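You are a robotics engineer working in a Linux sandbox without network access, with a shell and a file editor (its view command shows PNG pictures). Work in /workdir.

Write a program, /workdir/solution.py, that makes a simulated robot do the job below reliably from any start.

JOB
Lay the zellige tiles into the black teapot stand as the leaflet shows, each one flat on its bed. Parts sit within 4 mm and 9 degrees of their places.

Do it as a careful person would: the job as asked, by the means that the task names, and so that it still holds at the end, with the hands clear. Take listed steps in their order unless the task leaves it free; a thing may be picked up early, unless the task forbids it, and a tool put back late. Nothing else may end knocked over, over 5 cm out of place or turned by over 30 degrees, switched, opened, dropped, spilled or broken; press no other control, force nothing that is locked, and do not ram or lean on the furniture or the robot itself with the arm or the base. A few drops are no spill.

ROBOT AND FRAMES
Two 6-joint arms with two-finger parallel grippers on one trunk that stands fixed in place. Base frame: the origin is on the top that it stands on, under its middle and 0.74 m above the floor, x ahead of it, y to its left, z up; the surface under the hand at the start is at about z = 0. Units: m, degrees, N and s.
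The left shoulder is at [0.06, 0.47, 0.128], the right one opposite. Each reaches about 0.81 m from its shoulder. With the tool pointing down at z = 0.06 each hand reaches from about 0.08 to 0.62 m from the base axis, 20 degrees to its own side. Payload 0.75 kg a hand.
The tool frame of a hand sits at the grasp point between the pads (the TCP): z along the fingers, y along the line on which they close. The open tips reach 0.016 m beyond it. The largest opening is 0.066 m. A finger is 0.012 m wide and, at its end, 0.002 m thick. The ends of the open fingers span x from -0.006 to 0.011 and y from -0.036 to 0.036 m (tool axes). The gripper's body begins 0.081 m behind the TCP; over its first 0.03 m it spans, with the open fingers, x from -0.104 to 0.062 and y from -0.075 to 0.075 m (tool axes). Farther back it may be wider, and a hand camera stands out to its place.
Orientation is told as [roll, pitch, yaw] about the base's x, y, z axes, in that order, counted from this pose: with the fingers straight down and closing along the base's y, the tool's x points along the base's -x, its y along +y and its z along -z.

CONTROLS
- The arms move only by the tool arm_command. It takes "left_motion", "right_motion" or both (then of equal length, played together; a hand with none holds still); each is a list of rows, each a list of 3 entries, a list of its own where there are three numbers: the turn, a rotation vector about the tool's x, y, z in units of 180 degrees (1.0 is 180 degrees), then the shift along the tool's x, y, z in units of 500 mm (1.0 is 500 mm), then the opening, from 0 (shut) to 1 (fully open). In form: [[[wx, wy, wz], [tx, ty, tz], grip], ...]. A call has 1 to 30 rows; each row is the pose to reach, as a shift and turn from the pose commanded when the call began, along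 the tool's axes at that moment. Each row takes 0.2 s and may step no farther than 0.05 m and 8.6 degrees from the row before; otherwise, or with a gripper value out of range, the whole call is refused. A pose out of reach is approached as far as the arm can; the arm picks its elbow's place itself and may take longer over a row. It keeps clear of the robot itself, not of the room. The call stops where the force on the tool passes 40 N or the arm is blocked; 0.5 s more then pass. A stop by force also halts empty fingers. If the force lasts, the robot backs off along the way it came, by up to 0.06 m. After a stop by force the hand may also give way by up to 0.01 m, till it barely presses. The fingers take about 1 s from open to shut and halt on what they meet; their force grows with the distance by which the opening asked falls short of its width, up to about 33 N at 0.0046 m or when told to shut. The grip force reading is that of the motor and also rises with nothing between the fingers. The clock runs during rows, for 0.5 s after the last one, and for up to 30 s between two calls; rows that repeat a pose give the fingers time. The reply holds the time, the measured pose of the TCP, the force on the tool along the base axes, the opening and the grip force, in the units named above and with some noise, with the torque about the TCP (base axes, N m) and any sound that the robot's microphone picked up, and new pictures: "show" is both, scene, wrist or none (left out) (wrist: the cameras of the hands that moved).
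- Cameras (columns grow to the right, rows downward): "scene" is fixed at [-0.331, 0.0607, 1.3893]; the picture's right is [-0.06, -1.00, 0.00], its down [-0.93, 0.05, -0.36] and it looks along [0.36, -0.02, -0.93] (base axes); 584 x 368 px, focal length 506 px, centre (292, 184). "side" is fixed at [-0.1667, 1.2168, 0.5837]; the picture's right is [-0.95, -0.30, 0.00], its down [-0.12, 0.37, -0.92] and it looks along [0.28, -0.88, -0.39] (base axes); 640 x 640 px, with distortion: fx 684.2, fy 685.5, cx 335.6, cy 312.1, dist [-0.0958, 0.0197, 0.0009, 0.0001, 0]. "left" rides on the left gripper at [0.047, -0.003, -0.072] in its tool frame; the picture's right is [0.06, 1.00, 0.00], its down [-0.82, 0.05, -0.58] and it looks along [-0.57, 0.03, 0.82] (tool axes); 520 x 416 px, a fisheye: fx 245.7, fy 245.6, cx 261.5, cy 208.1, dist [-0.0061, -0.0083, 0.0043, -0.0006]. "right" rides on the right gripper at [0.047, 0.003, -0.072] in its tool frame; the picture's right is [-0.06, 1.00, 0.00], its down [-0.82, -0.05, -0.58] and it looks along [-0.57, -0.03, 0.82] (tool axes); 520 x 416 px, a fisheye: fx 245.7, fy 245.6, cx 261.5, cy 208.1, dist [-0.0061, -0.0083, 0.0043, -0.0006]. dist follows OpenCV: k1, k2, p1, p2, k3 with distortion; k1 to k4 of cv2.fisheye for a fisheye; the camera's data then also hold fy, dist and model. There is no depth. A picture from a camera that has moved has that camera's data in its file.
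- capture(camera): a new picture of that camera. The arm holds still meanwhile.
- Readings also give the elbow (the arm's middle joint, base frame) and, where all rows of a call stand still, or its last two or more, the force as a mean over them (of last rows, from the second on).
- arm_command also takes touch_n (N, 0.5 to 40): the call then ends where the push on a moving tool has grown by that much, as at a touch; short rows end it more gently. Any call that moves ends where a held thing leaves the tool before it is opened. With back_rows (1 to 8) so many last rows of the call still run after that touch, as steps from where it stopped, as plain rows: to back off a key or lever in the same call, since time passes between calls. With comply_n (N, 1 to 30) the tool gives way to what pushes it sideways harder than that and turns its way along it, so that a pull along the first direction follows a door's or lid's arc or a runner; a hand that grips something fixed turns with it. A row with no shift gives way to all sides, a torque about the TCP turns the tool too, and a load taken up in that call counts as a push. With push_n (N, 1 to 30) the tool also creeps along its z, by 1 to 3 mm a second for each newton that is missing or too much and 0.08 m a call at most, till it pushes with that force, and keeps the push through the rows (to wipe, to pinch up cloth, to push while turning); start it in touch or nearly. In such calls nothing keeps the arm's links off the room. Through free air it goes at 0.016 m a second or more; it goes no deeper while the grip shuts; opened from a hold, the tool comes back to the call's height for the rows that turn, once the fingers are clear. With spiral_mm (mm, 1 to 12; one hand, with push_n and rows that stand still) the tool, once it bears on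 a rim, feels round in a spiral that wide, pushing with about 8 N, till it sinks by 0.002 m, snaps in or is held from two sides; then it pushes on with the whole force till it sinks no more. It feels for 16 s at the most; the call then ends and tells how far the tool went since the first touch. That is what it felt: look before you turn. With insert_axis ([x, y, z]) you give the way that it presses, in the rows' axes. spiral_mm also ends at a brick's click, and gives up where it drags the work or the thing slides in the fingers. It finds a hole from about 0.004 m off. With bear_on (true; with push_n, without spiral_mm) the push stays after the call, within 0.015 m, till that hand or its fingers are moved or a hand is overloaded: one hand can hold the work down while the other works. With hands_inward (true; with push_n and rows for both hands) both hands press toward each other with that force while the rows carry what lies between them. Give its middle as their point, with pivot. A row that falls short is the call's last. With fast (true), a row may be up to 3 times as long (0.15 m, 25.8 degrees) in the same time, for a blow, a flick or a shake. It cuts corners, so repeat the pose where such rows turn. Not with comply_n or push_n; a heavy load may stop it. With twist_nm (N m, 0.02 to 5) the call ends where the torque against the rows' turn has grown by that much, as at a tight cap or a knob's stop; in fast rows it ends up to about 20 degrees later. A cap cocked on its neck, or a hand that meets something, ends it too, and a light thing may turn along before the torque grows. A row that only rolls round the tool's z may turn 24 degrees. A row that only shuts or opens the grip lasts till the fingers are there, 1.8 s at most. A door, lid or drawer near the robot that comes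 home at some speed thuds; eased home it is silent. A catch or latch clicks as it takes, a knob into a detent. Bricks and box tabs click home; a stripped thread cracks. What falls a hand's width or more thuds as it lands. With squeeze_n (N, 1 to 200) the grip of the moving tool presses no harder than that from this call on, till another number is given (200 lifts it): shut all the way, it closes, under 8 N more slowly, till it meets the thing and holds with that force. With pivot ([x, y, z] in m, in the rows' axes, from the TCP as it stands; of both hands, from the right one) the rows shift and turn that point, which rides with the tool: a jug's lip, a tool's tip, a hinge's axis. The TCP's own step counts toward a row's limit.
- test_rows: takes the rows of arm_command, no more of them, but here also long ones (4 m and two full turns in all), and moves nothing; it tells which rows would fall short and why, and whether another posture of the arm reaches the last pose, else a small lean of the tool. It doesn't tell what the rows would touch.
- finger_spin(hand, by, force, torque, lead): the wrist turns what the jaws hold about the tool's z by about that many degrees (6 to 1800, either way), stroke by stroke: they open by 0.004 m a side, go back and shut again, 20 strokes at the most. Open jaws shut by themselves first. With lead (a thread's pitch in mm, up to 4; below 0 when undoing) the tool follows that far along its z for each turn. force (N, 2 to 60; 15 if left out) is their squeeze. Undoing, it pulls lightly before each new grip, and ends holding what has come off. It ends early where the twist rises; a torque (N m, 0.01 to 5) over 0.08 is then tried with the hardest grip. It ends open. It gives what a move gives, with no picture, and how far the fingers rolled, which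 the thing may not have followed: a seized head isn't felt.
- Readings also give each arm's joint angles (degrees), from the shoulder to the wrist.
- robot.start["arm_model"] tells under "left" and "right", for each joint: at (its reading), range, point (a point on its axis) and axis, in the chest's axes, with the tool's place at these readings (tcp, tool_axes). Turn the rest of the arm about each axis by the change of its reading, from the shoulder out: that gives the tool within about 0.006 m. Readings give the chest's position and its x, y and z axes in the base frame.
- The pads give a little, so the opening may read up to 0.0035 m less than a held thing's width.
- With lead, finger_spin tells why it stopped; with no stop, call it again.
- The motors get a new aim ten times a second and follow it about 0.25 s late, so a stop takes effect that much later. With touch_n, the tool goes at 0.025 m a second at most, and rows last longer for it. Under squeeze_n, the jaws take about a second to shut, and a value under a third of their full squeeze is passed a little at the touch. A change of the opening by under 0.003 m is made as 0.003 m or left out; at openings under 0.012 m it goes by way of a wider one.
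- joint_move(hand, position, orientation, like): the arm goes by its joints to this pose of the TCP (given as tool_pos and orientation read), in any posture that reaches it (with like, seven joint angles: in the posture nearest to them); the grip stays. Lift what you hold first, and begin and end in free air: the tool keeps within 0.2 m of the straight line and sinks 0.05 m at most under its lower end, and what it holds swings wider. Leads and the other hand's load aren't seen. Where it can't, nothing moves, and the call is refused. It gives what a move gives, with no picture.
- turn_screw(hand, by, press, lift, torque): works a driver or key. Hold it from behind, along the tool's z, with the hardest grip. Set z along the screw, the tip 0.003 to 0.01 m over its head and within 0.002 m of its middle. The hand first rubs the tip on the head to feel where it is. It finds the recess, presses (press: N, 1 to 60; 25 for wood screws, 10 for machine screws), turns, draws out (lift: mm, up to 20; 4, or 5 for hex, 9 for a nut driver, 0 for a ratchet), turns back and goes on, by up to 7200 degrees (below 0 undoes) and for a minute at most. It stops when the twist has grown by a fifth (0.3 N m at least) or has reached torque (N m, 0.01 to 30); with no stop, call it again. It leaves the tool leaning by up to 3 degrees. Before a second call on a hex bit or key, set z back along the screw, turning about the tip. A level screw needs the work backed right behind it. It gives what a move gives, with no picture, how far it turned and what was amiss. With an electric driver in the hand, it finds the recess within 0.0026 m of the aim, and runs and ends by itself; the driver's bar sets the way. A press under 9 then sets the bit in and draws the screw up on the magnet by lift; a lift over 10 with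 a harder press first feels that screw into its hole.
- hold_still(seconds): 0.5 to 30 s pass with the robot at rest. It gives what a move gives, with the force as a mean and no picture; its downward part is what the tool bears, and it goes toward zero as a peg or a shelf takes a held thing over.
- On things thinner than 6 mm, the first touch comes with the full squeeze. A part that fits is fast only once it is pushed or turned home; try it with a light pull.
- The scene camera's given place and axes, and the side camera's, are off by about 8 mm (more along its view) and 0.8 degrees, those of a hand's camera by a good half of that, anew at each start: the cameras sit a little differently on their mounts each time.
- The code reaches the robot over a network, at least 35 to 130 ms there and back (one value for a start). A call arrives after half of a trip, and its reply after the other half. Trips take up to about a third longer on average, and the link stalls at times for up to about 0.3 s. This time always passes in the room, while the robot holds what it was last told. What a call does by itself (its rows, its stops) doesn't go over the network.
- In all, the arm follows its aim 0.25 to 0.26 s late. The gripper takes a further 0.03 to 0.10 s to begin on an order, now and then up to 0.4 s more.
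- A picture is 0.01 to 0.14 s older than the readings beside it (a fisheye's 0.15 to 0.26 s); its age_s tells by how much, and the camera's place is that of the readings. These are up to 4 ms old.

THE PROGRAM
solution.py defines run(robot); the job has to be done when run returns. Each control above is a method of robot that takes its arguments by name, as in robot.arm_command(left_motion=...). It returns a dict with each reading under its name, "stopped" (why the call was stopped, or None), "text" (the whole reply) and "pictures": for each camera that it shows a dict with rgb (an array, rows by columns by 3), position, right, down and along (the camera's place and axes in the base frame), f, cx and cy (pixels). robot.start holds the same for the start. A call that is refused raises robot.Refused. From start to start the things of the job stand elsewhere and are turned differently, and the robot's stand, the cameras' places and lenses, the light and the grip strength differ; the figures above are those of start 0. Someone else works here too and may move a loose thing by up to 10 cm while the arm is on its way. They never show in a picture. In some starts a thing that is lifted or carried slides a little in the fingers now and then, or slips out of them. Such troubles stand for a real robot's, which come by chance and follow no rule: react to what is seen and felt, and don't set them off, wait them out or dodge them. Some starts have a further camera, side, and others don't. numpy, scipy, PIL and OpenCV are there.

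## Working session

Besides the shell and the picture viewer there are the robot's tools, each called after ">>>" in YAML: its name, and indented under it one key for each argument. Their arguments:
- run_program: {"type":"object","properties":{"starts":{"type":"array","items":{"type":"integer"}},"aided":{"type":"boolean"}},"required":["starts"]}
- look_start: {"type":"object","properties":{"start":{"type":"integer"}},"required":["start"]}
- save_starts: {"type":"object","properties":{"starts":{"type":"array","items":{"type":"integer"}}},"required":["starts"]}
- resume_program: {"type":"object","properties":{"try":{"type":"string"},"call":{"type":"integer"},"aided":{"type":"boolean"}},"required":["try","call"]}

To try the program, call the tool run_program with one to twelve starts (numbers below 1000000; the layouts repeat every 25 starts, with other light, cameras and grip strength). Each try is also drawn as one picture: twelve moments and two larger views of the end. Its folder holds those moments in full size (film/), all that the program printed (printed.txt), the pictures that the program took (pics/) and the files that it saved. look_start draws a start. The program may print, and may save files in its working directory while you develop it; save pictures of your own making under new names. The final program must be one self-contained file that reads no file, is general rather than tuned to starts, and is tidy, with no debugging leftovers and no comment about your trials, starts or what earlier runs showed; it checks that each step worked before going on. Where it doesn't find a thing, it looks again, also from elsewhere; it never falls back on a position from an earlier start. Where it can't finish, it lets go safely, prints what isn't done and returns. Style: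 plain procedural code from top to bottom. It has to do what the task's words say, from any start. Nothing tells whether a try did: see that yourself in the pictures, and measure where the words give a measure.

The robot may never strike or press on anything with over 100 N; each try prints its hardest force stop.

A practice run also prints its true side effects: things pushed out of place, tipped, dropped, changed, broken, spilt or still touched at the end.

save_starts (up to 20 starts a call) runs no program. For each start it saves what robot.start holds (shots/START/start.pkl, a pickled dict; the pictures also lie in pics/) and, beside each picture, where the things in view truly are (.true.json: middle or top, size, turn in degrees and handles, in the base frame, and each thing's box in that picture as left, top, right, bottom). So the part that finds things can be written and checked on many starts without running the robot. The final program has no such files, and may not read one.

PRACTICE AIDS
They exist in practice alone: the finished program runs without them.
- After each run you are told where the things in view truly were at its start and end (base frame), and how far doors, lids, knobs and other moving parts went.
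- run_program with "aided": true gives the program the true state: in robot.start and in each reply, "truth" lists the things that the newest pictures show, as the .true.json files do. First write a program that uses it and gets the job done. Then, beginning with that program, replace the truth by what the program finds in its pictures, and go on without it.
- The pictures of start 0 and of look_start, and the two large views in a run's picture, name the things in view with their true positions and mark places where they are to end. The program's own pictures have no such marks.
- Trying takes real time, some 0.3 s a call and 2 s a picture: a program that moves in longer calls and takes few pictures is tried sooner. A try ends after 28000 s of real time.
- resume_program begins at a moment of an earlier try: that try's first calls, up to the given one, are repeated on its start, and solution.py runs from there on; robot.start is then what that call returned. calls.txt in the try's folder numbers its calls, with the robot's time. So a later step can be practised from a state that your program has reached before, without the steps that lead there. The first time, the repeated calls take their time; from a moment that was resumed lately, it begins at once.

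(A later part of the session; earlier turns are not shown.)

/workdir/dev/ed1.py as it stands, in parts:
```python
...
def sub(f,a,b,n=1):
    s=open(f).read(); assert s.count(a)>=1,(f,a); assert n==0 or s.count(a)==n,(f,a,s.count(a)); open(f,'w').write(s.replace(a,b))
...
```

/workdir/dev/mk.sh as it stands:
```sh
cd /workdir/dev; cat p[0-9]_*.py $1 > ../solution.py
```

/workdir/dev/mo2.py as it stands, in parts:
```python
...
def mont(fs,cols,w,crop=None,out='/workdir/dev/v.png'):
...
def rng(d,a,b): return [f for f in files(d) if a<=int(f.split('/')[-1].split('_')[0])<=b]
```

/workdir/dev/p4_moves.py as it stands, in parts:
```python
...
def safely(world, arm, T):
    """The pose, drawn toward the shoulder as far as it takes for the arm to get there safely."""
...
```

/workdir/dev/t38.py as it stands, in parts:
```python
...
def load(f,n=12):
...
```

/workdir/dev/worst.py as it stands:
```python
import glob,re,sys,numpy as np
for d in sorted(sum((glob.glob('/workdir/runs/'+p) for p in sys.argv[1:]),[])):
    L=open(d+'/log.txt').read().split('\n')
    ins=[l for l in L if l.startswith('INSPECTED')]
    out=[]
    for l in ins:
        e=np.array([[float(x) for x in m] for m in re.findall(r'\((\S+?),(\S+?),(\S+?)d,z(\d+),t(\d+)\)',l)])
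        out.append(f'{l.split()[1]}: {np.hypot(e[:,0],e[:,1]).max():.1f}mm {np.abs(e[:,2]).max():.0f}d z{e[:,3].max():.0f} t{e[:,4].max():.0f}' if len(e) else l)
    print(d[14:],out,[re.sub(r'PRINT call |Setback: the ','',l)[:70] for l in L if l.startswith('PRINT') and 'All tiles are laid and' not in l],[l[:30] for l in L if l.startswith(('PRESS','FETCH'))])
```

```bash
cd /workdir; python dev/worst.py '036_*' '02[0-6]_start13' '02[0-6]_start38'; cat dev/t42.py; cat dev/mo2.py
```

```text
020_start13 ['0: 114.9mm 20d z25 t52'] ['56 the left arm was stopped: stopped in row 11 (left hand): the held t'] []
021_start38 [] ['217 the left arm has no clear way', '226 the left arm has no clear way', '254 the left arm has no clear way', '263 the left arm has no clear way', '287 the left arm has no clear way', '296 the left arm has no clear way', '321 the left arm has no clear way', '476 the left arm has no clear way', '493 the left arm has no clear way', '555 the right arm has no clear way', '602 the right arm did not get there: out of reach', '670 the right arm has no clear way', '677 the right arm has no clear way', '684 the right arm has no clear way', '691 the right arm has no clear way', '698 the right arm has no clear way', '705 the right arm has no clear way', '712 the right arm has no clear way'] []
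024_start13 ['INSPECTED 0 ', '0: 114.1mm 17d z25 t53', '0: 44.0mm 8d z31 t13', 'INSPECTED 0 ', '1: 1.4mm 0d z25 t0'] ['79 injected', '166 injected', '243 injected', '317 injected', '379 the right arm did not get there: out of reach', '404 the right arm did not get there: stopped in row 5 (right hand): th'] ['FETCH left cost 0.6 w 50 open ', 'FETCH left cost 1.4 w 50 open ', 'FETCH right cost 0.6 w 50 open', 'FETCH right cost 30.3 w 50 ope']
025_start38 ['INSPECTED 0 ', '2: 12.7mm 12d z33 t29', '4: 8.5mm 14d z32 t23', '6: 10.7mm 60d z28 t90', '7: 2.2mm 1d z25 t0', '12: 2.2mm 1d z25 t0', '12: 22.1mm 47d z41 t0', '12: 2.2mm 1d z25 t0', '14: 2.2mm 2d z25 t0', '17: 3.2mm 2d z25 t0'] ['76 the fingers did not close on the star tile', '95 injected', '251 injected', '411 injected', '542 injected', '689 injected', '948 the stand is not where it was', '986 injected', '1075 the stand is not where it was', '1172 injected', '1255 the right arm has no clear way'] ['FETCH left cost 1.0 w 50 open ', 'FETCH left cost 3.3 w 22 open ', 'FETCH left cost 1.4 w 22 open ', 'FETCH right cost 32.4 w 16 ope', 'FETCH right cost 9.5 w 44 open', 'FETCH right cost 8.0 w 44 open', 'FETCH right cost 1.1 w 20 open']
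026_start38 ['INSPECTED 0 ', '2: 1.0mm 0d z25 t0', '3: 1.2mm 1d z25 t0', '7: 1.8mm 2d z25 t0', '9: 1.8mm 2d z25 t0', '10: 1.8mm 2d z25 t0'] ['47 teapot stand could not be located.', '137 Setback: injected.', '262 Setback: injected.', '378 Setback: injected.', '655 Setback: injected.', '819 Setback: injected.', '910 Setback: injected.', '1028 Setback: injected.', '1071 white tile lies where the fingers cannot take it.', '1095 white tile lies where the fingers cannot take it.', '1119 white tile lies where the fingers cannot take it.', '1143 white tile lies where the fingers cannot take it.', '1167 white tile lies where the fingers cannot take it.', '1191 white tile lies where the fingers cannot take it.', '1215 white tile lies where the fingers cannot take it.', '1239 white tile lies where the fingers cannot take it.', '1263 white tile lies where the fingers cannot take it.', '1287 white tile lies where the fingers cannot take it.', '1311 white tile lies where the fingers cannot take it.', '1335 white tile lies where the fingers cannot take it.', '1359 white tile lies where the fingers cannot take it.', '1383 white tile lies where the fingers cannot take it.', '1407 white tile lies where the fingers cannot take it.', '1431 white tile lies where the fingers cannot take it.', '1455 white tile lies where the fingers cannot take it.', '1479 white tile lies where the fingers cannot take it.', '1503 white tile lies where the fingers cannot take it.', '1527 white tile lies where the fingers cannot take it.', '1551 white tile lies where the fingers cannot take it.', '1575 white tile lies where the fingers cannot take it.', '1599 white tile lies where the fingers cannot take it.', '1623 white tile lies where the fingers cannot take it.', '1631 Not done; tiles that are not laid: 6 white']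 ['FETCH right cost 0.0 w 50 open', 'FETCH right cost 2.8 w 22 open', 'FETCH left cost 7.8 w 44 open ', 'FETCH right cost 0.6 w 22 open', 'FETCH right cost 16.6 w 52 ope', 'FETCH right cost 0.2 w 20 open', 'FETCH None', 'FETCH None', 'FETCH None', 'FETCH None', 'FETCH None', 'FETCH None', 'FETCH None', 'FETCH None', 'FETCH None', 'FETCH None', 'FETCH None', 'FETCH None', 'FETCH None', 'FETCH None', 'FETCH None', 'FETCH None', 'FETCH None', 'FETCH None', 'FETCH None', 'FETCH None', 'FETCH None', 'FETCH None', 'FETCH None', 'FETCH None']
036_start102 ['17: 1.1mm 1d z25 t0'] ['492 white tile is not where it was.'] []
036_start168 ['17: 2.6mm 2d z25 t0'] [] []
036_start216 ['17: 3.2mm 2d z25 t0'] [] []
036_start218 ['17: 2.5mm 2d z25 t0'] [] []
036_start38 ['17: 2.5mm 2d z25 t0'] ['326 green tile is not where it was.', '603 right arm has no clear way.', '606 right arm has no clear way.', '611 right arm has no clear way.'] []
036_start9 ['16: 2.5mm 1d z25 t0'] ['402 green tile is not where it was.'] []
from t41 import *
import time
w=mkworld()
for ns,spot in (((1075,1078,1081,1084,1088,1091),(0.107,0.234)),((1094,1099,1104,1107,1110,1115),(0.12,0.36)),((1121,1127,1132,1137,1145,1150),(0.08,0.57)),((1160,1166,1171,1176,1184,1189),(0.08,0.57)),((1230,1235,1240,1246,1254,1259),(0.15,0.52))):
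    vs=[view(n) for n in ns]
    spot=np.mean([ (v.pose[:3,3]-v.pose[:3,2]*v.pose[2,3]/v.pose[2,2])[:2] for v in vs[2:]],0) if 0 else np.array(spot)
    for v in vs: cover_leaflet(w,v)
    t=time.time()
    ev=[weigh(w,v,'white',spot,0.22,MM) for v in vs]
    out=[]
    for place in itertools.islice(suspects(w,ev,spot,0.12),3):
        s=fit_stray(w,ev,'white',place); ok=not(s.score<3e-4 or s.share<(0.05 if s.score>6e-4 else 0.3) or not may_lie_at(w,s.pose[:3,3]))
        out.append(f'{s.pose[:3,3]*1000} sc {s.score*1e6:.0f} sh {s.share:.2f} {"ACCEPT" if ok else ""}')
    print(ns[0],' | '.join(out),round(time.time()-t,1))
import sys,glob
from PIL import Image, ImageDraw
def files(d): return sorted(glob.glob(f'/workdir/runs/{d}/pics/*.png'),key=lambda f:int(f.split('/')[-1].split('_')[0]))
def mont(fs,cols,w,crop=None,out='/workdir/dev/v.png'):
    ims=[]
    for f in fs:
        im=Image.open(f).convert('RGB')
        if crop and 'scene' not in f: im=im.crop(crop)
        im=im.resize((w,int(w*im.height/im.width)),Image.LANCZOS); ImageDraw.Draw(im).text((4,4),f.split('/')[3][-3:]+' '+f.split('/')[-1][:-4],fill=(255,255,0)); ims.append(im)
    h=max(i.height for i in ims); W=Image.new('RGB',(cols*w,-(-len(ims)//cols)*h))
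    for i,im in enumerate(ims): W.paste(im,((i%cols)*w,(i//cols)*h))
    W.save(out)
def rng(d,a,b): return [f for f in files(d) if a<=int(f.split('/')[-1].split('_')[0])<=b]
```

```bash
cd /workdir; tail -32 runs/036_start9/log.txt | cut -c1-200; cd dev; python -c "
from mo2 import *
mont(rng('040_start13',605,622),2,520)"
```

```text
   look_at_stand [289.9  94.6   0.    0.    0.   -0.9] 0.74 834
  pic 134 call 685 t=986 left tips [289.3  94.3 130.4] open 65.5
   look_at_stand [289.9  94.6   0.    0.    0.   -0.9] 0.79 844
 SEATED 3 True star 0 [-0.3  0.1  0.3  0.3  0.6 -0.4] 0.84 258 s(-1.0,1.0,0d,z25,t0)
 SEATED 3 True blue 112 [-1.1  0.5  0.6 -2.   0.8 -1. ] 0.93 162 p(-0.3,1.1,-0d,z25,t0)
 SEATED 3 True blue 202 [ 0.9  0.4  0.  -0.2  1.3  0.2] 0.84 167 p(0.6,0.7,-0d,z25,t0)
 SEATED 3 True blue 292 [0.5 0.1 0.7 0.8 2.5 0.6] 0.86 156 
 SEATED 3 True blue 22 [ 1.1  0.9 -1.3  1.9 -0.   0. ] 0.69 122 p(0.1,2.0,-0d,z25,t0)
 SEATED 3 True green 158 [-0.6  0.3  0.5  1.6  1.  -0. ] 0.85 154 p(-0.7,-0.2,-0d,z25,t0)
 SEATED 3 True green 247 [-0.2 -0.1 -0.   0.4 -0.1  0.6] 0.98 170 p(-0.7,-0.2,1d,z25,t0)
 SEATED 3 True green 337 [-0.5 -0.2 -0.4 -1.  -0.4 -0.4] 0.82 149 
 SEATED 3 True green 68 [-0.6 -0.1 -1.3 -0.4 -0.1 -0.4] 0.90 156 p(-1.1,0.7,-0d,z25,t0)
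 SEATED 3 True white 135 [-0.3 -0.3  0.2 -1.3 -0.5 -0.6] 0.98 197 d(0.2,-0.7,-1d,z25,t0)
 SEATED 3 True white 315 [-0.3 -0.2  0.4 -0.3  0.8 -0.8] 0.90 119 d(-1.2,0.7,0d,z25,t0)
 SEATED 3 True white 270 [ 0.5  0.2 -0.1  0.5 -0.6  0.1] 0.99 197 d(0.5,0.0,0d,z25,t0)
 SEATED 3 True white 90 [-0.2 -0.3 -0.7 -2.   1.6 -0.6] 0.95 146 d(-0.5,0.0,0d,z25,t0)
 SEATED 3 True white 225 [-0.8 -0.4 -0.1  1.4 -0.3 -0. ] 0.99 196 d(-1.2,-0.7,0d,z25,t0)
 SEATED 3 True white 45 [ 1.4  0.7 -1.2  1.6  1.9  0.3] 0.85 131 d(0.9,1.4,0d,z25,t0)
 SEATED 3 False white 0 [-1.   0.8  2.1 -0.8  1.2 -1.3] 0.67 142 d(-1.5,2.0,-1d,z25,t0)
 SEATED 3 True white 180 [-0.4  0.4  0.1  0.9  0.4 -0.7] 0.97 128 d(-0.5,0.0,-1d,z25,t0)
INSPECTED 16 s(-1.0,1.0,0d,z25,t0) p(0.6,0.7,-0d,z25,t0) d(-1.2,0.7,0d,z25,t0) d(0.2,-0.7,-1d,z25,t0) p(-0.7,-0.2,-0d,z25,t0) d(0.5,0.0,0d,z25,t0) d(0.9,1.4,0d,z25,t0) d(-0.5,0.0,0d,z25,t0) p(-0.7,-0.
SEARCH white [0.3 0.1]
 rescue white [348.4  93.7]
  pic 135 call 688 t=992 left tips [347.9  93.7 158.8] open 65.5
  pic 136 call 691 t=996 left tips [349.6  92.4 160. ] open 65.5
  pic 137 call 694 t=999 left tips [429.1  83.2  87.8] open 65.5
  pic 138 call 697 t=1003 left tips [360.9 173.8  91.1] open 65.5
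  pic 139 call 700 t=1007 left tips [265.5 105.5  91.3] open 65.5
  pic 140 call 703 t=1011 left tips [336.4  12.6  88.7] open 65.5
 SEATED 6 True white 0 [-1.   1.7  0.1 -2.3 -0.2 -0.8] 0.87 286 d(-1.5,2.0,-1d,z25,t0)
 rescue -> True
PRINT call 705 All tiles are laid and seated.
```

View /workdir/dev/v.png

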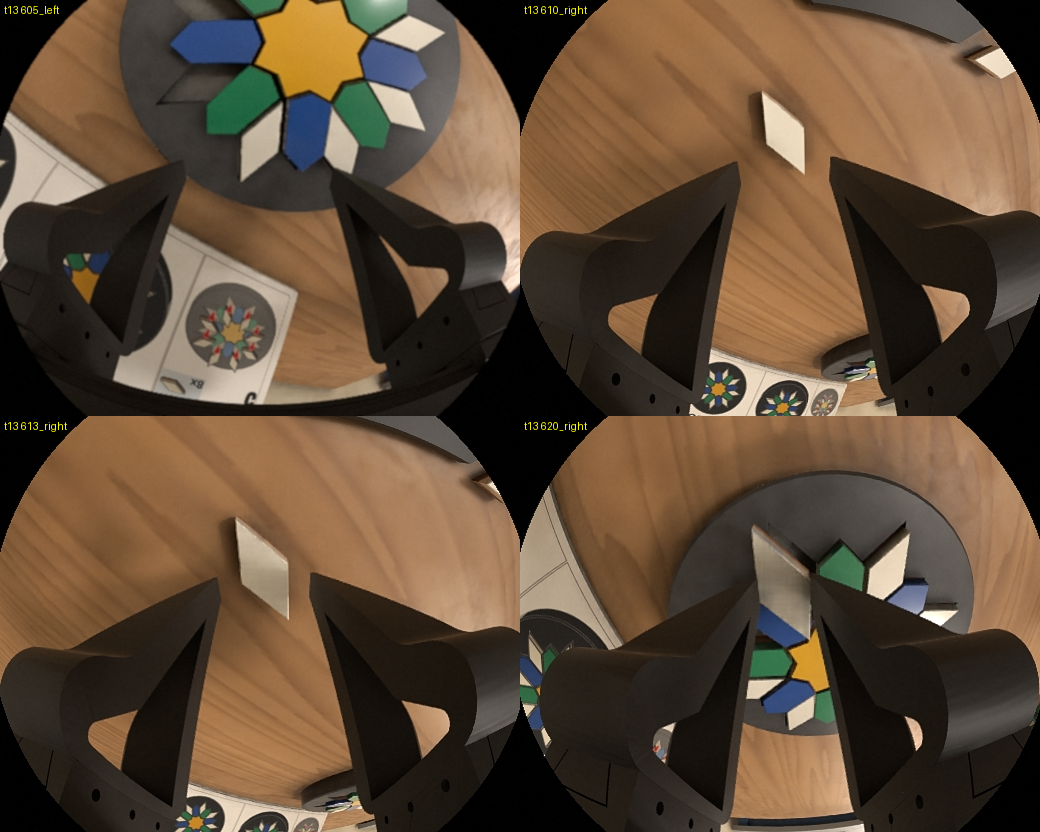

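```bash
cd /workdir/dev; cat t41.py; python - <<'E'
import pickle,cv2,numpy as np
P=pickle.load(open('/workdir/runs/040_start13/pics.pkl','rb'))
ims=[cv2.imdecode(P[i]['pic']['rgb'],1)[...,::-1] for i in (125,126,129,130)]
cv2.imwrite('v.png',np.vstack([np.hstack(ims[:2]),np.hstack(ims[2:])]))
E
```

```text
import sys,json,glob,re,pickle
sys.path.insert(0,'/workdir')
from solution import *
from PIL import Image
np.set_printoptions(precision=1,suppress=True,linewidth=200)
P=pickle.load(open('../runs/039_start323/pics.pkl','rb'))
l=[l for l in open('../runs/039_start323/log.txt') if l.startswith('setup')][0]
offs=[np.array([float(x) for x in s.split(',')])*DEG for s in re.findall(r'array\(\[([^\]]*)\]\)',l)]
arms={}
for n,o in zip(SHOULDERS,offs):
    G=[g for g in P if g['arm']==n]
    arms[n]=SimpleNamespace(name=n,shoulder=SHOULDERS[n],offsets=o,nominal=inv(G[0]['tool'])@given_pose(G[0]['pic']),mount=G[-1]['mount'])
def view(n,opening=0.066,d='038_start323'):
    f=glob.glob(f'../runs/{d}/pics/{n:03d}_*.png')[0]; p=json.load(open(f[:-3]+'json')); p['rgb']=np.array(Image.open(f).convert('RGB'))
    a=arms[f.split('_')[-1][:-4]]; q=inverse(a,given_pose(p)@inv(a.nominal)); T=forward(a,q+a.offsets)
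    v=make_view(p,T@a.mount); cover_fingers(v,T,opening); return v
def mkworld():
    return SimpleNamespace(stand=P[-1]['stand'],leaflet=P[-1]['leaflet'],laid=dict(list(P[-1]['laid'].items())[:16]),loose=[],failed=[],arms=list(arms.values()))
if __name__=='__main__':
    ims=[]
    for n in (113,133,1078,1099,1104,1115,1127,1150):
        v=view(n); im=np.clip(v.rgb*1.4,0,255).astype(np.uint8).copy()
        for r,z,c in ((0.1,0,(255,0,0)),(0.1,0.02,(255,255,0)),(0.08,0.07,(0,255,0)),(0.06,0.1,(0,255,255))):
            px=project(v,at_height(polar(r,np.arange(60)*6*DEG)+(0.06,0.47),z)); cv2.polylines(im,[np.int32(px*8)],True,c,1,cv2.LINE_AA,3)
        ims.append(im)
    Image.fromarray(np.vstack([np.hstack(ims[:4]),np.hstack(ims[4:])])).save('v.png')
```

View /workdir/dev/v.png

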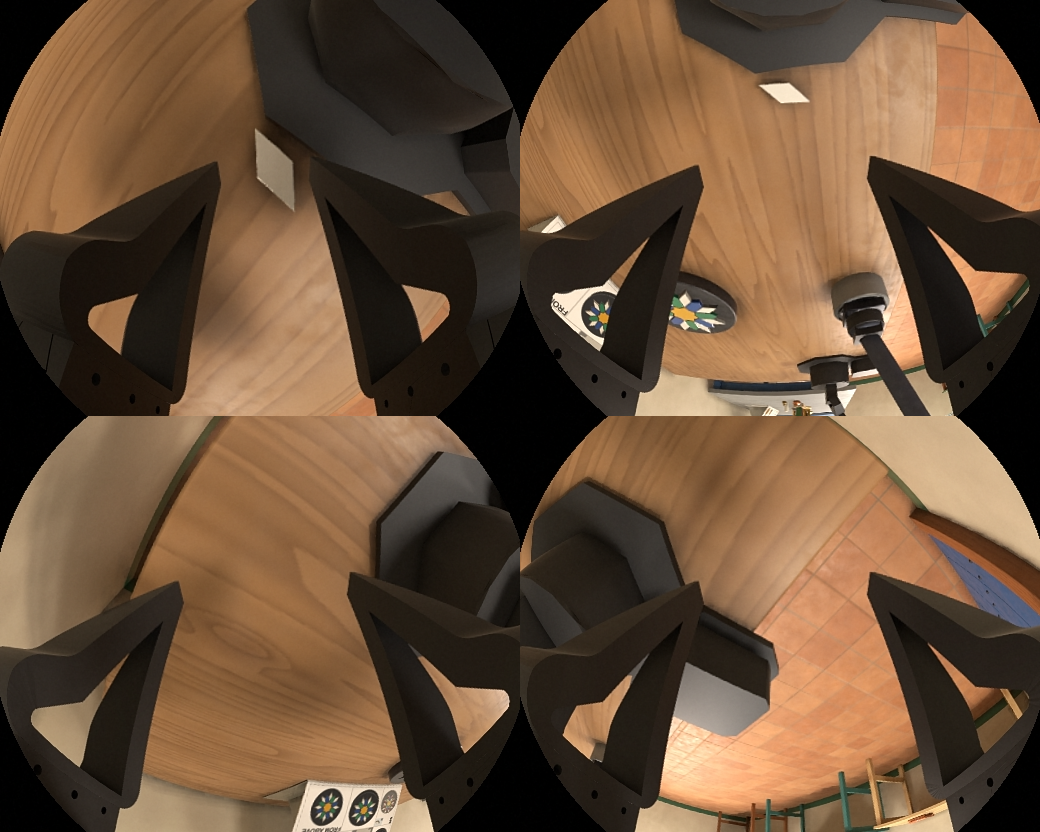

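```bash
cd /workdir/dev; cat ed1.py; grep -n "def safely" -A8 p*_*.py | head -20
```

```text
import re
def sub(f,a,b,n=1):
    s=open(f).read(); assert s.count(a)>=1,(f,a); assert n==0 or s.count(a)==n,(f,a,s.count(a)); open(f,'w').write(s.replace(a,b))
def cut(f,a,b,new):
    s=open(f).read(); i=s.index(a); j=len(s) if b is None else s.index(b,i); open(f,'w').write(s[:i]+new+s[j:])
p4_moves.py:116:def safely(world, arm, T):
p4_moves.py-117-    """The pose, drawn toward the shoulder as far as it takes for the arm to get there safely."""
p4_moves.py-118-    for pull in [*np.arange(0, 0.4, 0.02), *np.arange(0, -0.2, -0.02)]:
p4_moves.py-119-        pose = shifted(T, *polar(-pull, bearing_of(arm, T[:2, 3])))
p4_moves.py-120-        if in_range(arm, shifted(pose, z=10 * MM)) and clearance(world, pose) > 30 * MM:
p4_moves.py-121-            return pose
p4_moves.py-122-    return resting_pose(arm)
p4_moves.py-123-
p4_moves.py-124-
```

```bash
cd /workdir/dev; mkdir -p /tmp/dev_bak8; cp p[0-9]_*.py /tmp/dev_bak8/; python - <<'E'
from ed1 import *
sub('p4_moves.py','''    """The pose, drawn toward the shoulder as far as it takes for the arm to get there safely."""
    for pull in [*np.arange(0, 0.4, 0.02), *np.arange(0, -0.2, -0.02)]:''','''    """The pose, drawn toward the shoulder, or else away from it, as far as it takes for the arm to get there safely."""
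    farthest = min(0.4, np.linalg.norm(T[:2, 3] - arm.shoulder[:2]))
    for pull in [*np.arange(0, farthest, 0.02), *np.arange(0, -0.2, -0.02)]:''')
E
sh mk.sh; python lint.py 130; grep -c "" ../solution.py; grep -n "hook\|LOG\|truth" ../solution.py
```

```text
UNUSED run
1798 lines
1797
```

>>> run_program:
  starts: [325,326,328,330,333,335,338,339,341,343,346,349]

```text
start 325: the program ran to its end; ended at 902 s after 647 calls; force stops 0; side effects: none; picture: runs/041_start325/film.png
truly, at the start (base frame, m): teapot stand middle [0.285, 0.0, 0.013], turned -90.0 degrees; star tile middle [0.438, -0.078, 0.008], turned -84.0 degrees; petal tile middle [0.34, 0.157, 0.008], turned 12.0 degrees; diamond tile middle [0.329, 0.442, 0.008], turned -155.0 degrees; diamond tile middle [0.04, 0.104, 0.008], turned 96.0 degrees; petal tile middle [0.236, 0.194, 0.008], turned 142.0 degrees; diamond tile middle [0.433, -0.165, 0.008], turned 39.0 degrees; diamond tile middle [0.351, -0.266, 0.008], turned 125.0 degrees; diamond tile middle [0.476, 0.373, 0.008], turned -34.0 degrees; petal tile middle [0.294, -0.392, 0.008], turned 74.0 degrees; diamond tile middle [0.429, 0.135, 0.008], turned -133.0 degrees; petal tile middle [0.404, 0.241, 0.008], turned 132.0 degrees; diamond tile middle [0.138, -0.065, 0.008], turned 19.0 degrees; diamond tile middle [0.387, -0.335, 0.008], turned 129.0 degrees; petal tile middle [0.162, -0.373, 0.008], turned -113.0 degrees; petal tile middle [0.152, -0.313, 0.008], turned -15.0 degrees
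truly, at the end (base frame, m): teapot stand middle [0.285, 0.0, 0.013], turned -90.0 degrees; star tile middle [0.285, 0.0, 0.025], turned 180.0 degrees; petal tile middle [0.329, 0.018, 0.025], turned 23.0 degrees; diamond tile middle [0.243, 0.043, 0.025], turned 137.0 degrees; diamond tile middle [0.326, -0.04, 0.025], turned -47.0 degrees; petal tile middle [0.304, 0.045, 0.025], turned 69.0 degrees; diamond tile middle [0.344, -0.001, 0.025], turned 0.0 degrees; diamond tile middle [0.284, -0.058, 0.025], turned 89.0 degrees; diamond tile middle [0.326, 0.042, 0.025], turned -134.0 degrees; petal tile middle [0.328, -0.017, 0.025], turned -22.0 degrees; diamond tile middle [0.228, 0.001, 0.025], turned 178.0 degrees; petal tile middle [0.268, 0.043, 0.025], turned 113.0 degrees; diamond tile middle [0.284, 0.059, 0.025], turned 91.0 degrees; diamond tile middle [0.242, -0.043, 0.025], turned -134.0 degrees; petal tile middle [0.268, -0.043, 0.025], turned -113.0 degrees; petal tile middle [0.241, -0.018, 0.025], turned -158.0 degrees
Setback: the star tile is not where it was.
All tiles are laid and seated.

start 326: the program ran to its end; ended at 913 s after 620 calls; force stops 0; side effects: none; picture: runs/041_start326/film.png
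truly, at the start (base frame, m): teapot stand middle [0.29, -0.036, 0.013], turned -86.0 degrees; star tile middle [0.108, -0.058, 0.008], turned 139.0 degrees; petal tile middle [0.2, 0.226, 0.008], turned -172.0 degrees; diamond tile middle [0.384, 0.498, 0.008], turned -40.0 degrees; diamond tile middle [0.238, 0.445, 0.008], turned 57.0 degrees; petal tile middle [0.404, 0.144, 0.008], turned 86.0 degrees; diamond tile middle [0.421, -0.266, 0.008], turned 13.0 degrees; diamond tile middle [0.312, -0.335, 0.008], turned -171.0 degrees; diamond tile middle [0.333, 0.143, 0.008], turned 5.0 degrees; petal tile middle [0.225, -0.282, 0.008], turned 123.0 degrees; diamond tile middle [0.218, 0.159, 0.008], turned -11.0 degrees; petal tile middle [0.35, 0.277, 0.008], turned 117.0 degrees; diamond tile middle [0.14, -0.277, 0.008], turned 19.0 degrees; diamond tile middle [0.339, -0.27, 0.008], turned -37.0 degrees; petal tile middle [0.435, -0.343, 0.008], turned -32.0 degrees; petal tile middle [0.452, -0.472, 0.008], turned 176.0 degrees
truly, at the end (base frame, m): teapot stand middle [0.29, -0.036, 0.013], turned -86.0 degrees; star tile middle [0.29, -0.035, 0.025], turned 93.0 degrees; petal tile middle [0.269, 0.007, 0.025], turned 116.0 degrees; diamond tile middle [0.334, -0.076, 0.025], turned -40.0 degrees; diamond tile middle [0.247, 0.004, 0.025], turned -42.0 degrees; petal tile middle [0.245, -0.02, 0.025], turned 161.0 degrees; diamond tile middle [0.35, -0.031, 0.025], turned 4.0 degrees; diamond tile middle [0.251, -0.079, 0.025], turned -132.0 degrees; diamond tile middle [0.232, -0.039, 0.025], turned 3.0 degrees; petal tile middle [0.334, -0.051, 0.025], turned -18.0 degrees; diamond tile middle [0.287, 0.022, 0.025], turned -85.0 degrees;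 petal tile middle [0.311, -0.077, 0.025], turned -64.0 degrees; diamond tile middle [0.296, -0.094, 0.025], turned 94.0 degrees; diamond tile middle [0.329, 0.009, 0.025], turned 47.0 degrees; petal tile middle [0.306, 0.009, 0.025], turned 71.0 degrees; petal tile middle [0.248, -0.056, 0.025], turned -153.0 degrees
All tiles are laid and seated.

start 328: the program ran to its end; ended at 992 s after 688 calls; force stops 0; side effects: none; picture: runs/041_start328/film.png
truly, at the start (base frame, m): teapot stand middle [0.33, 0.022, 0.013], turned -159.0 degrees; star tile middle [0.134, -0.244, 0.008], turned -1.0 degrees; petal tile middle [0.097, 0.136, 0.008], turned 89.0 degrees; diamond tile middle [0.396, 0.252, 0.008], turned 109.0 degrees; diamond tile middle [0.369, 0.421, 0.008], turned -130.0 degrees; petal tile middle [0.457, 0.256, 0.008], turned -156.0 degrees; diamond tile middle [0.443, -0.306, 0.008], turned 67.0 degrees; diamond tile middle [0.152, -0.083, 0.008], turned -15.0 degrees; diamond tile middle [0.232, 0.22, 0.008], turned 94.0 degrees; petal tile middle [0.186, -0.165, 0.008], turned -176.0 degrees; diamond tile middle [0.374, 0.495, 0.008], turned -122.0 degrees; petal tile middle [0.266, 0.35, 0.008], turned 81.0 degrees; diamond tile middle [0.446, -0.149, 0.008], turned 19.0 degrees; diamond tile middle [0.403, -0.475, 0.008], turned 144.0 degrees; petal tile middle [0.52, -0.206, 0.008], turned 40.0 degrees; petal tile middle [0.219, -0.286, 0.008], turned 36.0 degrees
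truly, at the end (base frame, m): teapot stand middle [0.33, 0.022, 0.013], turned -159.0 degrees; star tile middle [0.329, 0.023, 0.025], turned 23.0 degrees; petal tile middle [0.365, 0.056, 0.025], turned 45.0 degrees; diamond tile middle [0.355, 0.076, 0.025], turned 67.0 degrees; diamond tile middle [0.384, 0.044, 0.025], turned -158.0 degrees; petal tile middle [0.33, 0.071, 0.025], turned 89.0 degrees; diamond tile middle [0.307, -0.032, 0.025], turned 66.0 degrees; diamond tile middle [0.383, -0.001, 0.025], turned -23.0 degrees; diamond tile middle [0.309, 0.077, 0.025], turned 111.0 degrees; petal tile middle [0.328, -0.024, 0.025], turned -91.0 degrees; diamond tile middle [0.275, 0.047, 0.025], turned 156.0 degrees; petal tile middle [0.297, 0.057, 0.025], turned 133.0 degrees; diamond tile middle [0.35, -0.032, 0.025], turned 111.0 degrees; diamond tile middle [0.274, 0.001, 0.025], turned -160.0 degrees; petal tile middle [0.375, 0.021, 0.025], turned -2.0 degrees; petal tile middle [0.296, -0.011, 0.025], turned -137.0 degrees
All tiles are laid and seated.

start 330: the program ran to its end; ended at 1374 s after 892 calls; force stops 0; side effects: none; picture: runs/041_start330/film.png
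truly, at the start (base frame, m): teapot stand middle [0.257, 0.133, 0.013], turned -86.0 degrees; star tile middle [0.047, -0.268, 0.008], turned 65.0 degrees; petal tile middle [0.358, 0.598, 0.008], turned 150.0 degrees; diamond tile middle [0.403, -0.022, 0.008], turned 164.0 degrees; diamond tile middle [0.413, 0.196, 0.008], turned 89.0 degrees; petal tile middle [0.061, 0.132, 0.008], turned 65.0 degrees; diamond tile middle [0.37, -0.178, 0.008], turned 62.0 degrees; diamond tile middle [0.432, -0.279, 0.008], turned -171.0 degrees; diamond tile middle [0.162, 0.287, 0.008], turned -23.0 degrees; petal tile middle [0.176, -0.304, 0.008], turned 150.0 degrees; diamond tile middle [0.416, 0.117, 0.008], turned 2.0 degrees; petal tile middle [0.486, 0.519, 0.008], turned -44.0 degrees; diamond tile middle [0.445, -0.151, 0.008], turned -16.0 degrees; diamond tile middle [0.243, -0.163, 0.008], turned -130.0 degrees; petal tile middle [0.175, -0.048, 0.008], turned -87.0 degrees; petal tile middle [0.287, -0.082, 0.008], turned -85.0 degrees
truly, at the end (base frame, m): teapot stand middle [0.257, 0.133, 0.013], turned -86.0 degrees; star tile middle [0.255, 0.132, 0.025], turned -40.0 degrees; petal tile middle [0.235, 0.177, 0.025], turned 116.0 degrees; diamond tile middle [0.315, 0.137, 0.025], turned -175.0 degrees; diamond tile middle [0.262, 0.075, 0.025], turned 94.0 degrees; petal tile middle [0.271, 0.178, 0.025], turned 71.0 degrees; diamond tile middle [0.253, 0.192, 0.025], turned 93.0 degrees; diamond tile middle [0.218, 0.087, 0.025], turned -132.0 degrees; diamond tile middle [0.301, 0.095, 0.025], turned -41.0 degrees; petal tile middle [0.302, 0.118, 0.025], turned -19.0 degrees; diamond tile middle [0.213, 0.173, 0.025], turned -40.0 degrees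; petal tile middle [0.278, 0.09, 0.025], turned -64.0 degrees; diamond tile middle [0.197, 0.129, 0.025], turned -176.0 degrees; diamond tile middle [0.295, 0.177, 0.025], turned -132.0 degrees; petal tile middle [0.243, 0.087, 0.025], turned -109.0 degrees; petal tile middle [0.297, 0.153, 0.025], turned 27.0 degrees
Setback: the star tile is not where it was.
Setback: the green tile does not seem to be seated.
Setback: the green tile is not where it was.
All tiles are laid and seated.

start 333: the program ran to its end; ended at 1027 s after 716 calls; force stops 0; side effects: none; picture: runs/041_start333/film.png
truly, at the start (base frame, m): teapot stand middle [0.285, -0.1, 0.013], turned -90.0 degrees; star tile middle [0.233, -0.443, 0.008], turned 175.0 degrees; petal tile middle [0.062, 0.247, 0.008], turned 136.0 degrees; diamond tile middle [0.34, 0.104, 0.008], turned 173.0 degrees; diamond tile middle [0.262, -0.278, 0.008], turned 58.0 degrees; petal tile middle [0.225, 0.084, 0.008], turned 174.0 degrees; diamond tile middle [0.195, -0.332, 0.008], turned -97.0 degrees; diamond tile middle [0.476, -0.484, 0.008], turned -172.0 degrees; diamond tile middle [0.475, 0.162, 0.008], turned -101.0 degrees; petal tile middle [0.191, -0.565, 0.008], turned -114.0 degrees; diamond tile middle [0.284, 0.166, 0.008], turned -76.0 degrees; petal tile middle [0.189, 0.149, 0.008], turned -168.0 degrees; diamond tile middle [0.245, -0.349, 0.008], turned 98.0 degrees; diamond tile middle [0.042, -0.321, 0.008], turned -82.0 degrees; petal tile middle [0.442, -0.268, 0.008], turned -152.0 degrees; petal tile middle [0.435, -0.326, 0.008], turned -172.0 degrees
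truly, at the end (base frame, m): teapot stand middle [0.285, -0.1, 0.013], turned -90.0 degrees; star tile middle [0.286, -0.101, 0.025], turned -88.0 degrees; petal tile middle [0.268, -0.059, 0.025], turned 113.0 degrees; diamond tile middle [0.227, -0.099, 0.025], turned -179.0 degrees; diamond tile middle [0.286, -0.042, 0.025], turned 92.0 degrees; petal tile middle [0.242, -0.08, 0.025], turned 157.0 degrees; diamond tile middle [0.286, -0.157, 0.025], turned -89.0 degrees; diamond tile middle [0.244, -0.142, 0.025], turned -134.0 degrees; diamond tile middle [0.327, -0.143, 0.025], turned -44.0 degrees; petal tile middle [0.329, -0.119, 0.025], turned -22.0 degrees; diamond tile middle [0.244, -0.058, 0.025], turned -46.0 degrees; petal tile middle [0.303, -0.144, 0.025], turned -69.0 degrees; diamond tile middle [0.327, -0.059, 0.025], turned 44.0 degrees; diamond tile middle [0.343, -0.1, 0.025], turned 179.0 degrees; petal tile middle [0.267, -0.145, 0.025], turned -113.0 degrees; petal tile middle [0.329, -0.081, 0.025], turned 22.0 degrees
Setback: the right arm has no clear way.
Setback: the right arm did not get there: out of reach.
All tiles are laid and seated.

start 335: the program ran to its end; ended at 1123 s after 787 calls; force stops 0; side effects: none; picture: runs/041_start335/film.png
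truly, at the start (base frame, m): teapot stand middle [0.221, 0.127, 0.013], turned 112.0 degrees; star tile middle [0.183, -0.076, 0.008], turned -90.0 degrees; petal tile middle [0.306, 0.325, 0.008], turned -10.0 degrees; diamond tile middle [0.169, 0.558, 0.008], turned -177.0 degrees; diamond tile middle [0.091, 0.334, 0.008], turned -175.0 degrees; petal tile middle [0.328, 0.458, 0.008], turned 56.0 degrees; diamond tile middle [0.247, -0.182, 0.008], turned 30.0 degrees; diamond tile middle [0.321, -0.086, 0.008], turned -90.0 degrees; diamond tile middle [0.492, 0.484, 0.008], turned 80.0 degrees; petal tile middle [0.275, -0.263, 0.008], turned -27.0 degrees; diamond tile middle [0.191, 0.419, 0.008], turned -175.0 degrees; petal tile middle [0.265, 0.641, 0.008], turned 77.0 degrees; diamond tile middle [0.331, -0.205, 0.008], turned 169.0 degrees; diamond tile middle [0.185, -0.337, 0.008], turned -97.0 degrees; petal tile middle [0.397, 0.004, 0.008], turned -180.0 degrees; petal tile middle [0.11, -0.189, 0.008], turned -37.0 degrees
truly, at the end (base frame, m): teapot stand middle [0.221, 0.127, 0.013], turned 112.0 degrees; star tile middle [0.221, 0.127, 0.025], turned -68.0 degrees; petal tile middle [0.255, 0.094, 0.025], turned -46.0 degrees; diamond tile middle [0.199, 0.18, 0.025], turned 112.0 degrees; diamond tile middle [0.276, 0.15, 0.025], turned -157.0 degrees; petal tile middle [0.268, 0.126, 0.025], turned -2.0 degrees; diamond tile middle [0.167, 0.105, 0.025], turned 22.0 degrees; diamond tile middle [0.242, 0.072, 0.025], turned -68.0 degrees; diamond tile middle [0.274, 0.104, 0.025], turned -24.0 degrees; petal tile middle [0.222, 0.175, 0.025], turned 90.0 degrees; diamond tile middle [0.167, 0.151, 0.025], turned 157.0 degrees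; petal tile middle [0.187, 0.093, 0.025], turned -136.0 degrees; diamond tile middle [0.199, 0.073, 0.025], turned -113.0 degrees; diamond tile middle [0.245, 0.181, 0.025], turned 67.0 degrees; petal tile middle [0.173, 0.127, 0.025], turned -180.0 degrees; petal tile middle [0.188, 0.161, 0.025], turned 134.0 degrees
Setback: the left arm has no clear way.
Setback: the left arm has no clear way.
Setback: the left arm has no clear way.
Setback: the left arm has no clear way.
All tiles are laid and seated.

start 338: the program ran to its end; ended at 964 s after 674 calls; force stops 0; side effects: none; picture: runs/041_start338/film.png
truly, at the start (base frame, m): teapot stand middle [0.333, -0.002, 0.013], turned -73.0 degrees; star tile middle [0.142, 0.1, 0.008], turned 68.0 degrees; petal tile middle [0.247, 0.256, 0.008], turned -106.0 degrees; diamond tile middle [0.152, 0.306, 0.008], turned 28.0 degrees; diamond tile middle [0.324, 0.256, 0.008], turned 13.0 degrees; petal tile middle [0.076, 0.18, 0.008], turned -164.0 degrees; diamond tile middle [0.358, -0.35, 0.008], turned -107.0 degrees; diamond tile middle [0.079, -0.345, 0.008], turned 152.0 degrees; diamond tile middle [0.466, 0.225, 0.008], turned 27.0 degrees; petal tile middle [0.13, -0.003, 0.008], turned 107.0 degrees; diamond tile middle [0.184, 0.212, 0.008], turned 165.0 degrees; petal tile middle [0.548, 0.407, 0.008], turned 126.0 degrees; diamond tile middle [0.319, -0.184, 0.008], turned -174.0 degrees; diamond tile middle [0.194, -0.322, 0.008], turned -115.0 degrees; petal tile middle [0.3, -0.322, 0.008], turned -28.0 degrees; petal tile middle [0.226, -0.198, 0.008], turned -79.0 degrees
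truly, at the end (base frame, m): teapot stand middle [0.333, -0.002, 0.013], turned -73.0 degrees; star tile middle [0.333, -0.002, 0.025], turned 107.0 degrees; petal tile middle [0.37, 0.029, 0.025], turned 40.0 degrees; diamond tile middle [0.388, 0.016, 0.025], turned 17.0 degrees; diamond tile middle [0.281, 0.026, 0.025], turned -28.0 degrees; petal tile middle [0.285, 0.002, 0.025], turned 175.0 degrees; diamond tile middle [0.306, -0.055, 0.025], turned -118.0 degrees; diamond tile middle [0.384, -0.031, 0.025], turned 152.0 degrees; diamond tile middle [0.361, 0.05, 0.025], turned -118.0 degrees; petal tile middle [0.338, 0.046, 0.025], turned 84.0 degrees; diamond tile middle [0.317, 0.055, 0.025], turned 108.0 degrees; petal tile middle [0.302, 0.035, 0.025], turned 129.0 degrees; diamond tile middle [0.277, -0.02, 0.025], turned -162.0 degrees; diamond tile middle [0.35, -0.058, 0.025], turned -74.0 degrees; petal tile middle [0.329, -0.049, 0.025], turned -96.0 degrees; petal tile middle [0.296, -0.033, 0.025], turned -140.0 degrees
Setback: the right arm has no clear way.
Setback: the right arm has no clear way.
All tiles are laid and seated.

start 339: the program ran to its end; ended at 930 s after 643 calls; force stops 0; side effects: none; picture: runs/041_start339/film.png
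truly, at the start (base frame, m): teapot stand middle [0.228, -0.001, 0.013], turned -168.0 degrees; star tile middle [0.034, -0.322, 0.008], turned -24.0 degrees; petal tile middle [0.323, 0.193, 0.008], turned 138.0 degrees; diamond tile middle [0.333, 0.373, 0.008], turned -94.0 degrees; diamond tile middle [0.396, -0.02, 0.008], turned -91.0 degrees; petal tile middle [0.475, 0.414, 0.008], turned -44.0 degrees; diamond tile middle [0.209, -0.178, 0.008], turned 102.0 degrees; diamond tile middle [0.364, -0.198, 0.008], turned -86.0 degrees; diamond tile middle [0.194, 0.299, 0.008], turned 128.0 degrees; petal tile middle [0.15, -0.216, 0.008], turned 177.0 degrees; diamond tile middle [0.207, 0.188, 0.008], turned 19.0 degrees; petal tile middle [0.255, 0.614, 0.008], turned -37.0 degrees; diamond tile middle [0.052, 0.085, 0.008], turned -57.0 degrees; diamond tile middle [-0.035, -0.106, 0.008], turned 9.0 degrees; petal tile middle [0.284, -0.357, 0.008], turned -59.0 degrees; petal tile middle [0.244, -0.259, 0.008], turned 70.0 degrees
truly, at the end (base frame, m): teapot stand middle [0.228, -0.001, 0.013], turned -168.0 degrees; star tile middle [0.227, 0.0, 0.025], turned -76.0 degrees; petal tile middle [0.201, 0.038, 0.025], turned 125.0 degrees; diamond tile middle [0.214, 0.057, 0.025], turned -77.0 degrees; diamond tile middle [0.284, 0.011, 0.025], turned -167.0 degrees; petal tile middle [0.272, -0.009, 0.025], turned -9.0 degrees; diamond tile middle [0.196, -0.05, 0.025], turned 57.0 degrees; diamond tile middle [0.241, -0.058, 0.025], turned -78.0 degrees; diamond tile middle [0.179, 0.03, 0.025], turned 147.0 degrees; petal tile middle [0.181, 0.009, 0.025], turned 169.0 degrees; diamond tile middle [0.276, -0.033, 0.025], turned -33.0 degrees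; petal tile middle [0.255, -0.04, 0.025], turned -55.0 degrees; diamond tile middle [0.259, 0.05, 0.025], turned -123.0 degrees; diamond tile middle [0.17, -0.012, 0.025], turned -168.0 degrees; petal tile middle [0.236, 0.045, 0.025], turned 80.0 degrees; petal tile middle [0.266, 0.026, 0.025], turned 35.0 degrees
All tiles are laid and seated.

start 341: the program ran to its end; ended at 988 s after 688 calls; force stops 0; side effects: none; picture: runs/041_start341/film.png
truly, at the start (base frame, m): teapot stand middle [0.272, -0.129, 0.013], turned -84.0 degrees; star tile middle [0.464, -0.245, 0.008], turned -64.0 degrees; petal tile middle [0.129, 0.074, 0.008], turned 93.0 degrees; diamond tile middle [0.078, 0.115, 0.008], turned -108.0 degrees; diamond tile middle [0.362, 0.041, 0.008], turned -180.0 degrees; petal tile middle [0.145, 0.35, 0.008], turned 0.0 degrees; diamond tile middle [0.32, -0.525, 0.008], turned 84.0 degrees; diamond tile middle [0.055, -0.104, 0.008], turned 100.0 degrees; diamond tile middle [0.197, 0.063, 0.008], turned 170.0 degrees; petal tile middle [0.217, -0.597, 0.008], turned 131.0 degrees; diamond tile middle [0.316, 0.188, 0.008], turned -80.0 degrees; petal tile middle [0.313, 0.285, 0.008], turned 125.0 degrees; diamond tile middle [0.468, 0.005, 0.008], turned 158.0 degrees; diamond tile middle [0.426, -0.478, 0.008], turned 92.0 degrees; petal tile middle [0.273, -0.442, 0.008], turned -33.0 degrees; petal tile middle [0.469, -0.352, 0.008], turned -12.0 degrees
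truly, at the end (base frame, m): teapot stand middle [0.272, -0.129, 0.013], turned -84.0 degrees; star tile middle [0.273, -0.129, 0.025], turned 4.0 degrees; petal tile middle [0.315, -0.107, 0.025], turned 28.0 degrees; diamond tile middle [0.331, -0.124, 0.025], turned -173.0 degrees; diamond tile middle [0.213, -0.136, 0.025], turned -175.0 degrees; petal tile middle [0.227, -0.117, 0.025], turned 164.0 degrees; diamond tile middle [0.309, -0.083, 0.025], turned -131.0 degrees; diamond tile middle [0.267, -0.073, 0.025], turned 96.0 degrees; diamond tile middle [0.236, -0.175, 0.025], turned -130.0 degrees; petal tile middle [0.259, -0.175, 0.025], turned -106.0 degrees; diamond tile middle [0.227, -0.092, 0.025], turned -37.0 degrees; petal tile middle [0.296, -0.171, 0.025], turned -62.0 degrees; diamond tile middle [0.318, -0.167, 0.025], turned 141.0 degrees; diamond tile middle [0.28, -0.187, 0.025], turned 95.0 degrees; petal tile middle [0.318, -0.143, 0.025], turned -16.0 degrees; petal tile middle [0.25, -0.087, 0.025], turned 118.0 degrees
Setback: the right arm did not get there: stopped in row 8 (right hand): the held thing left the tool; the commanded pose is now the measured one.
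Setback: the green tile is not where it was.
All tiles are laid and seated.

start 343: the program ran to its end; ended at 1097 s after 747 calls; force stops 0; side effects: none; picture: runs/041_start343/film.png
truly, at the start (base frame, m): teapot stand middle [0.268, 0.041, 0.013], turned 89.0 degrees; star tile middle [0.553, -0.219, 0.008], turned 76.0 degrees; petal tile middle [0.117, 0.348, 0.008], turned 144.0 degrees; diamond tile middle [0.515, 0.481, 0.008], turned 158.0 degrees; diamond tile middle [0.373, 0.425, 0.008], turned 40.0 degrees; petal tile middle [0.386, 0.252, 0.008], turned 28.0 degrees; diamond tile middle [0.466, -0.24, 0.008], turned 151.0 degrees; diamond tile middle [0.432, 0.022, 0.008], turned -151.0 degrees; diamond tile middle [0.28, 0.321, 0.008], turned -127.0 degrees; petal tile middle [0.237, -0.212, 0.008], turned -137.0 degrees; diamond tile middle [0.233, 0.462, 0.008], turned 106.0 degrees; petal tile middle [0.218, 0.279, 0.008], turned -6.0 degrees; diamond tile middle [0.436, -0.455, 0.008], turned 96.0 degrees; diamond tile middle [0.267, -0.362, 0.008], turned 106.0 degrees; petal tile middle [0.365, -0.177, 0.008], turned 134.0 degrees; petal tile middle [0.301, -0.183, 0.008], turned 39.0 degrees
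truly, at the end (base frame, m): teapot stand middle [0.268, 0.041, 0.013], turned 89.0 degrees; star tile middle [0.266, 0.042, 0.025], turned 137.0 degrees; petal tile middle [0.312, 0.058, 0.025], turned 21.0 degrees; diamond tile middle [0.269, 0.1, 0.025], turned 90.0 degrees; diamond tile middle [0.226, 0.083, 0.025], turned -46.0 degrees; petal tile middle [0.311, 0.021, 0.025], turned -22.0 degrees; diamond tile middle [0.209, 0.041, 0.025], turned 180.0 degrees; diamond tile middle [0.328, 0.041, 0.025], turned 179.0 degrees; diamond tile middle [0.31, -0.001, 0.025], turned 136.0 degrees; petal tile middle [0.25, -0.002, 0.025], turned -114.0 degrees; diamond tile middle [0.31, 0.082, 0.025], turned 43.0 degrees; petal tile middle [0.286, -0.002, 0.025], turned -68.0 degrees; diamond tile middle [0.227, -0.001, 0.025], turned -136.0 degrees; diamond tile middle [0.267, -0.017, 0.025], turned 90.0 degrees; petal tile middle [0.286, 0.085, 0.025], turned 67.0 degrees; petal tile middle [0.224, 0.023, 0.025], turned -157.0 degrees
Setback: the blue tile is not where it was.
All tiles are laid and seated.

start 346: the program ran to its end; ended at 901 s after 625 calls; force stops 0; side effects: none; picture: runs/041_start346/film.png
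truly, at the start (base frame, m): teapot stand middle [0.285, 0.05, 0.013], turned -90.0 degrees; star tile middle [0.106, -0.157, 0.008], turned 156.0 degrees; petal tile middle [0.07, 0.32, 0.008], turned -120.0 degrees; diamond tile middle [0.076, 0.084, 0.008], turned 115.0 degrees; diamond tile middle [0.447, 0.159, 0.008], turned -60.0 degrees; petal tile middle [0.29, 0.361, 0.008], turned -4.0 degrees; diamond tile middle [0.49, -0.261, 0.008], turned -23.0 degrees; diamond tile middle [0.41, -0.165, 0.008], turned -44.0 degrees; diamond tile middle [0.228, 0.278, 0.008], turned -160.0 degrees; petal tile middle [0.168, -0.256, 0.008], turned 110.0 degrees; diamond tile middle [0.485, 0.223, 0.008], turned -153.0 degrees; petal tile middle [0.328, 0.185, 0.008], turned -178.0 degrees; diamond tile middle [0.315, -0.37, 0.008], turned 72.0 degrees; diamond tile middle [0.483, 0.085, 0.008], turned -16.0 degrees; petal tile middle [0.317, -0.218, 0.008], turned 0.0 degrees; petal tile middle [0.103, -0.033, 0.008], turned -9.0 degrees
truly, at the end (base frame, m): teapot stand middle [0.285, 0.05, 0.013], turned -90.0 degrees; star tile middle [0.285, 0.05, 0.025], turned 135.0 degrees; petal tile middle [0.328, 0.068, 0.025], turned 23.0 degrees; diamond tile middle [0.284, 0.109, 0.025], turned 89.0 degrees; diamond tile middle [0.325, 0.008, 0.025], turned -43.0 degrees; petal tile middle [0.329, 0.033, 0.025], turned -22.0 degrees; diamond tile middle [0.245, 0.009, 0.025], turned 46.0 degrees; diamond tile middle [0.227, 0.051, 0.025], turned 0.0 degrees; diamond tile middle [0.243, 0.091, 0.025], turned 135.0 degrees; petal tile middle [0.267, 0.007, 0.025], turned -112.0 degrees; diamond tile middle [0.343, 0.051, 0.025], turned -179.0 degrees; petal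 tile middle [0.267, 0.095, 0.025], turned 112.0 degrees; diamond tile middle [0.285, -0.01, 0.025], turned 90.0 degrees; diamond tile middle [0.327, 0.091, 0.025], turned 44.0 degrees; petal tile middle [0.303, 0.094, 0.025], turned 68.0 degrees; petal tile middle [0.303, 0.005, 0.025], turned -68.0 degrees
Setback: the blue tile could not be made out.
All tiles are laid and seated.

start 349: the program ran to its end; ended at 906 s after 628 calls; force stops 0; side effects: none; picture: runs/041_start349/film.png
truly, at the start (base frame, m): teapot stand middle [0.276, -0.095, 0.013], turned -90.0 degrees; star tile middle [0.057, -0.245, 0.008], turned 44.0 degrees; petal tile middle [0.307, 0.049, 0.008], turned 14.0 degrees; diamond tile middle [0.211, 0.126, 0.008], turned -91.0 degrees; diamond tile middle [0.155, 0.203, 0.008], turned -112.0 degrees; petal tile middle [0.327, 0.137, 0.008], turned -124.0 degrees; diamond tile middle [0.097, -0.33, 0.008], turned 138.0 degrees; diamond tile middle [0.33, -0.409, 0.008], turned 133.0 degrees; diamond tile middle [0.165, 0.38, 0.008], turned -18.0 degrees; petal tile middle [0.37, -0.294, 0.008], turned -59.0 degrees; diamond tile middle [0.308, 0.223, 0.008], turned -170.0 degrees; petal tile middle [0.424, 0.245, 0.008], turned 83.0 degrees; diamond tile middle [0.432, -0.162, 0.008], turned 34.0 degrees; diamond tile middle [0.449, -0.418, 0.008], turned 151.0 degrees; petal tile middle [0.121, -0.006, 0.008], turned 110.0 degrees; petal tile middle [0.189, -0.601, 0.008], turned -161.0 degrees
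truly, at the end (base frame, m): teapot stand middle [0.276, -0.095, 0.013], turned -90.0 degrees; star tile middle [0.277, -0.095, 0.025], turned -1.0 degrees; petal tile middle [0.294, -0.139, 0.025], turned -68.0 degrees; diamond tile middle [0.217, -0.095, 0.025], turned 0.0 degrees; diamond tile middle [0.236, -0.052, 0.025], turned -45.0 degrees; petal tile middle [0.319, -0.113, 0.025], turned -22.0 degrees; diamond tile middle [0.276, -0.153, 0.025], turned 89.0 degrees; diamond tile middle [0.318, -0.055, 0.025], turned -135.0 degrees; diamond tile middle [0.318, -0.136, 0.025], turned -45.0 degrees; petal tile middle [0.258, -0.138, 0.025], turned -113.0 degrees; diamond tile middle [0.276, -0.036, 0.025], turned 89.0 degrees; petal tile middle [0.259, -0.052, 0.025], turned 114.0 degrees; diamond tile middle [0.235, -0.138, 0.025], turned 44.0 degrees; diamond tile middle [0.334, -0.096, 0.025], turned -180.0 degrees; petal tile middle [0.295, -0.052, 0.025], turned 67.0 degrees; petal tile middle [0.321, -0.077, 0.025], turned 23.0 degrees
Setback: the star tile is not where it was.
All tiles are laid and seated.
```

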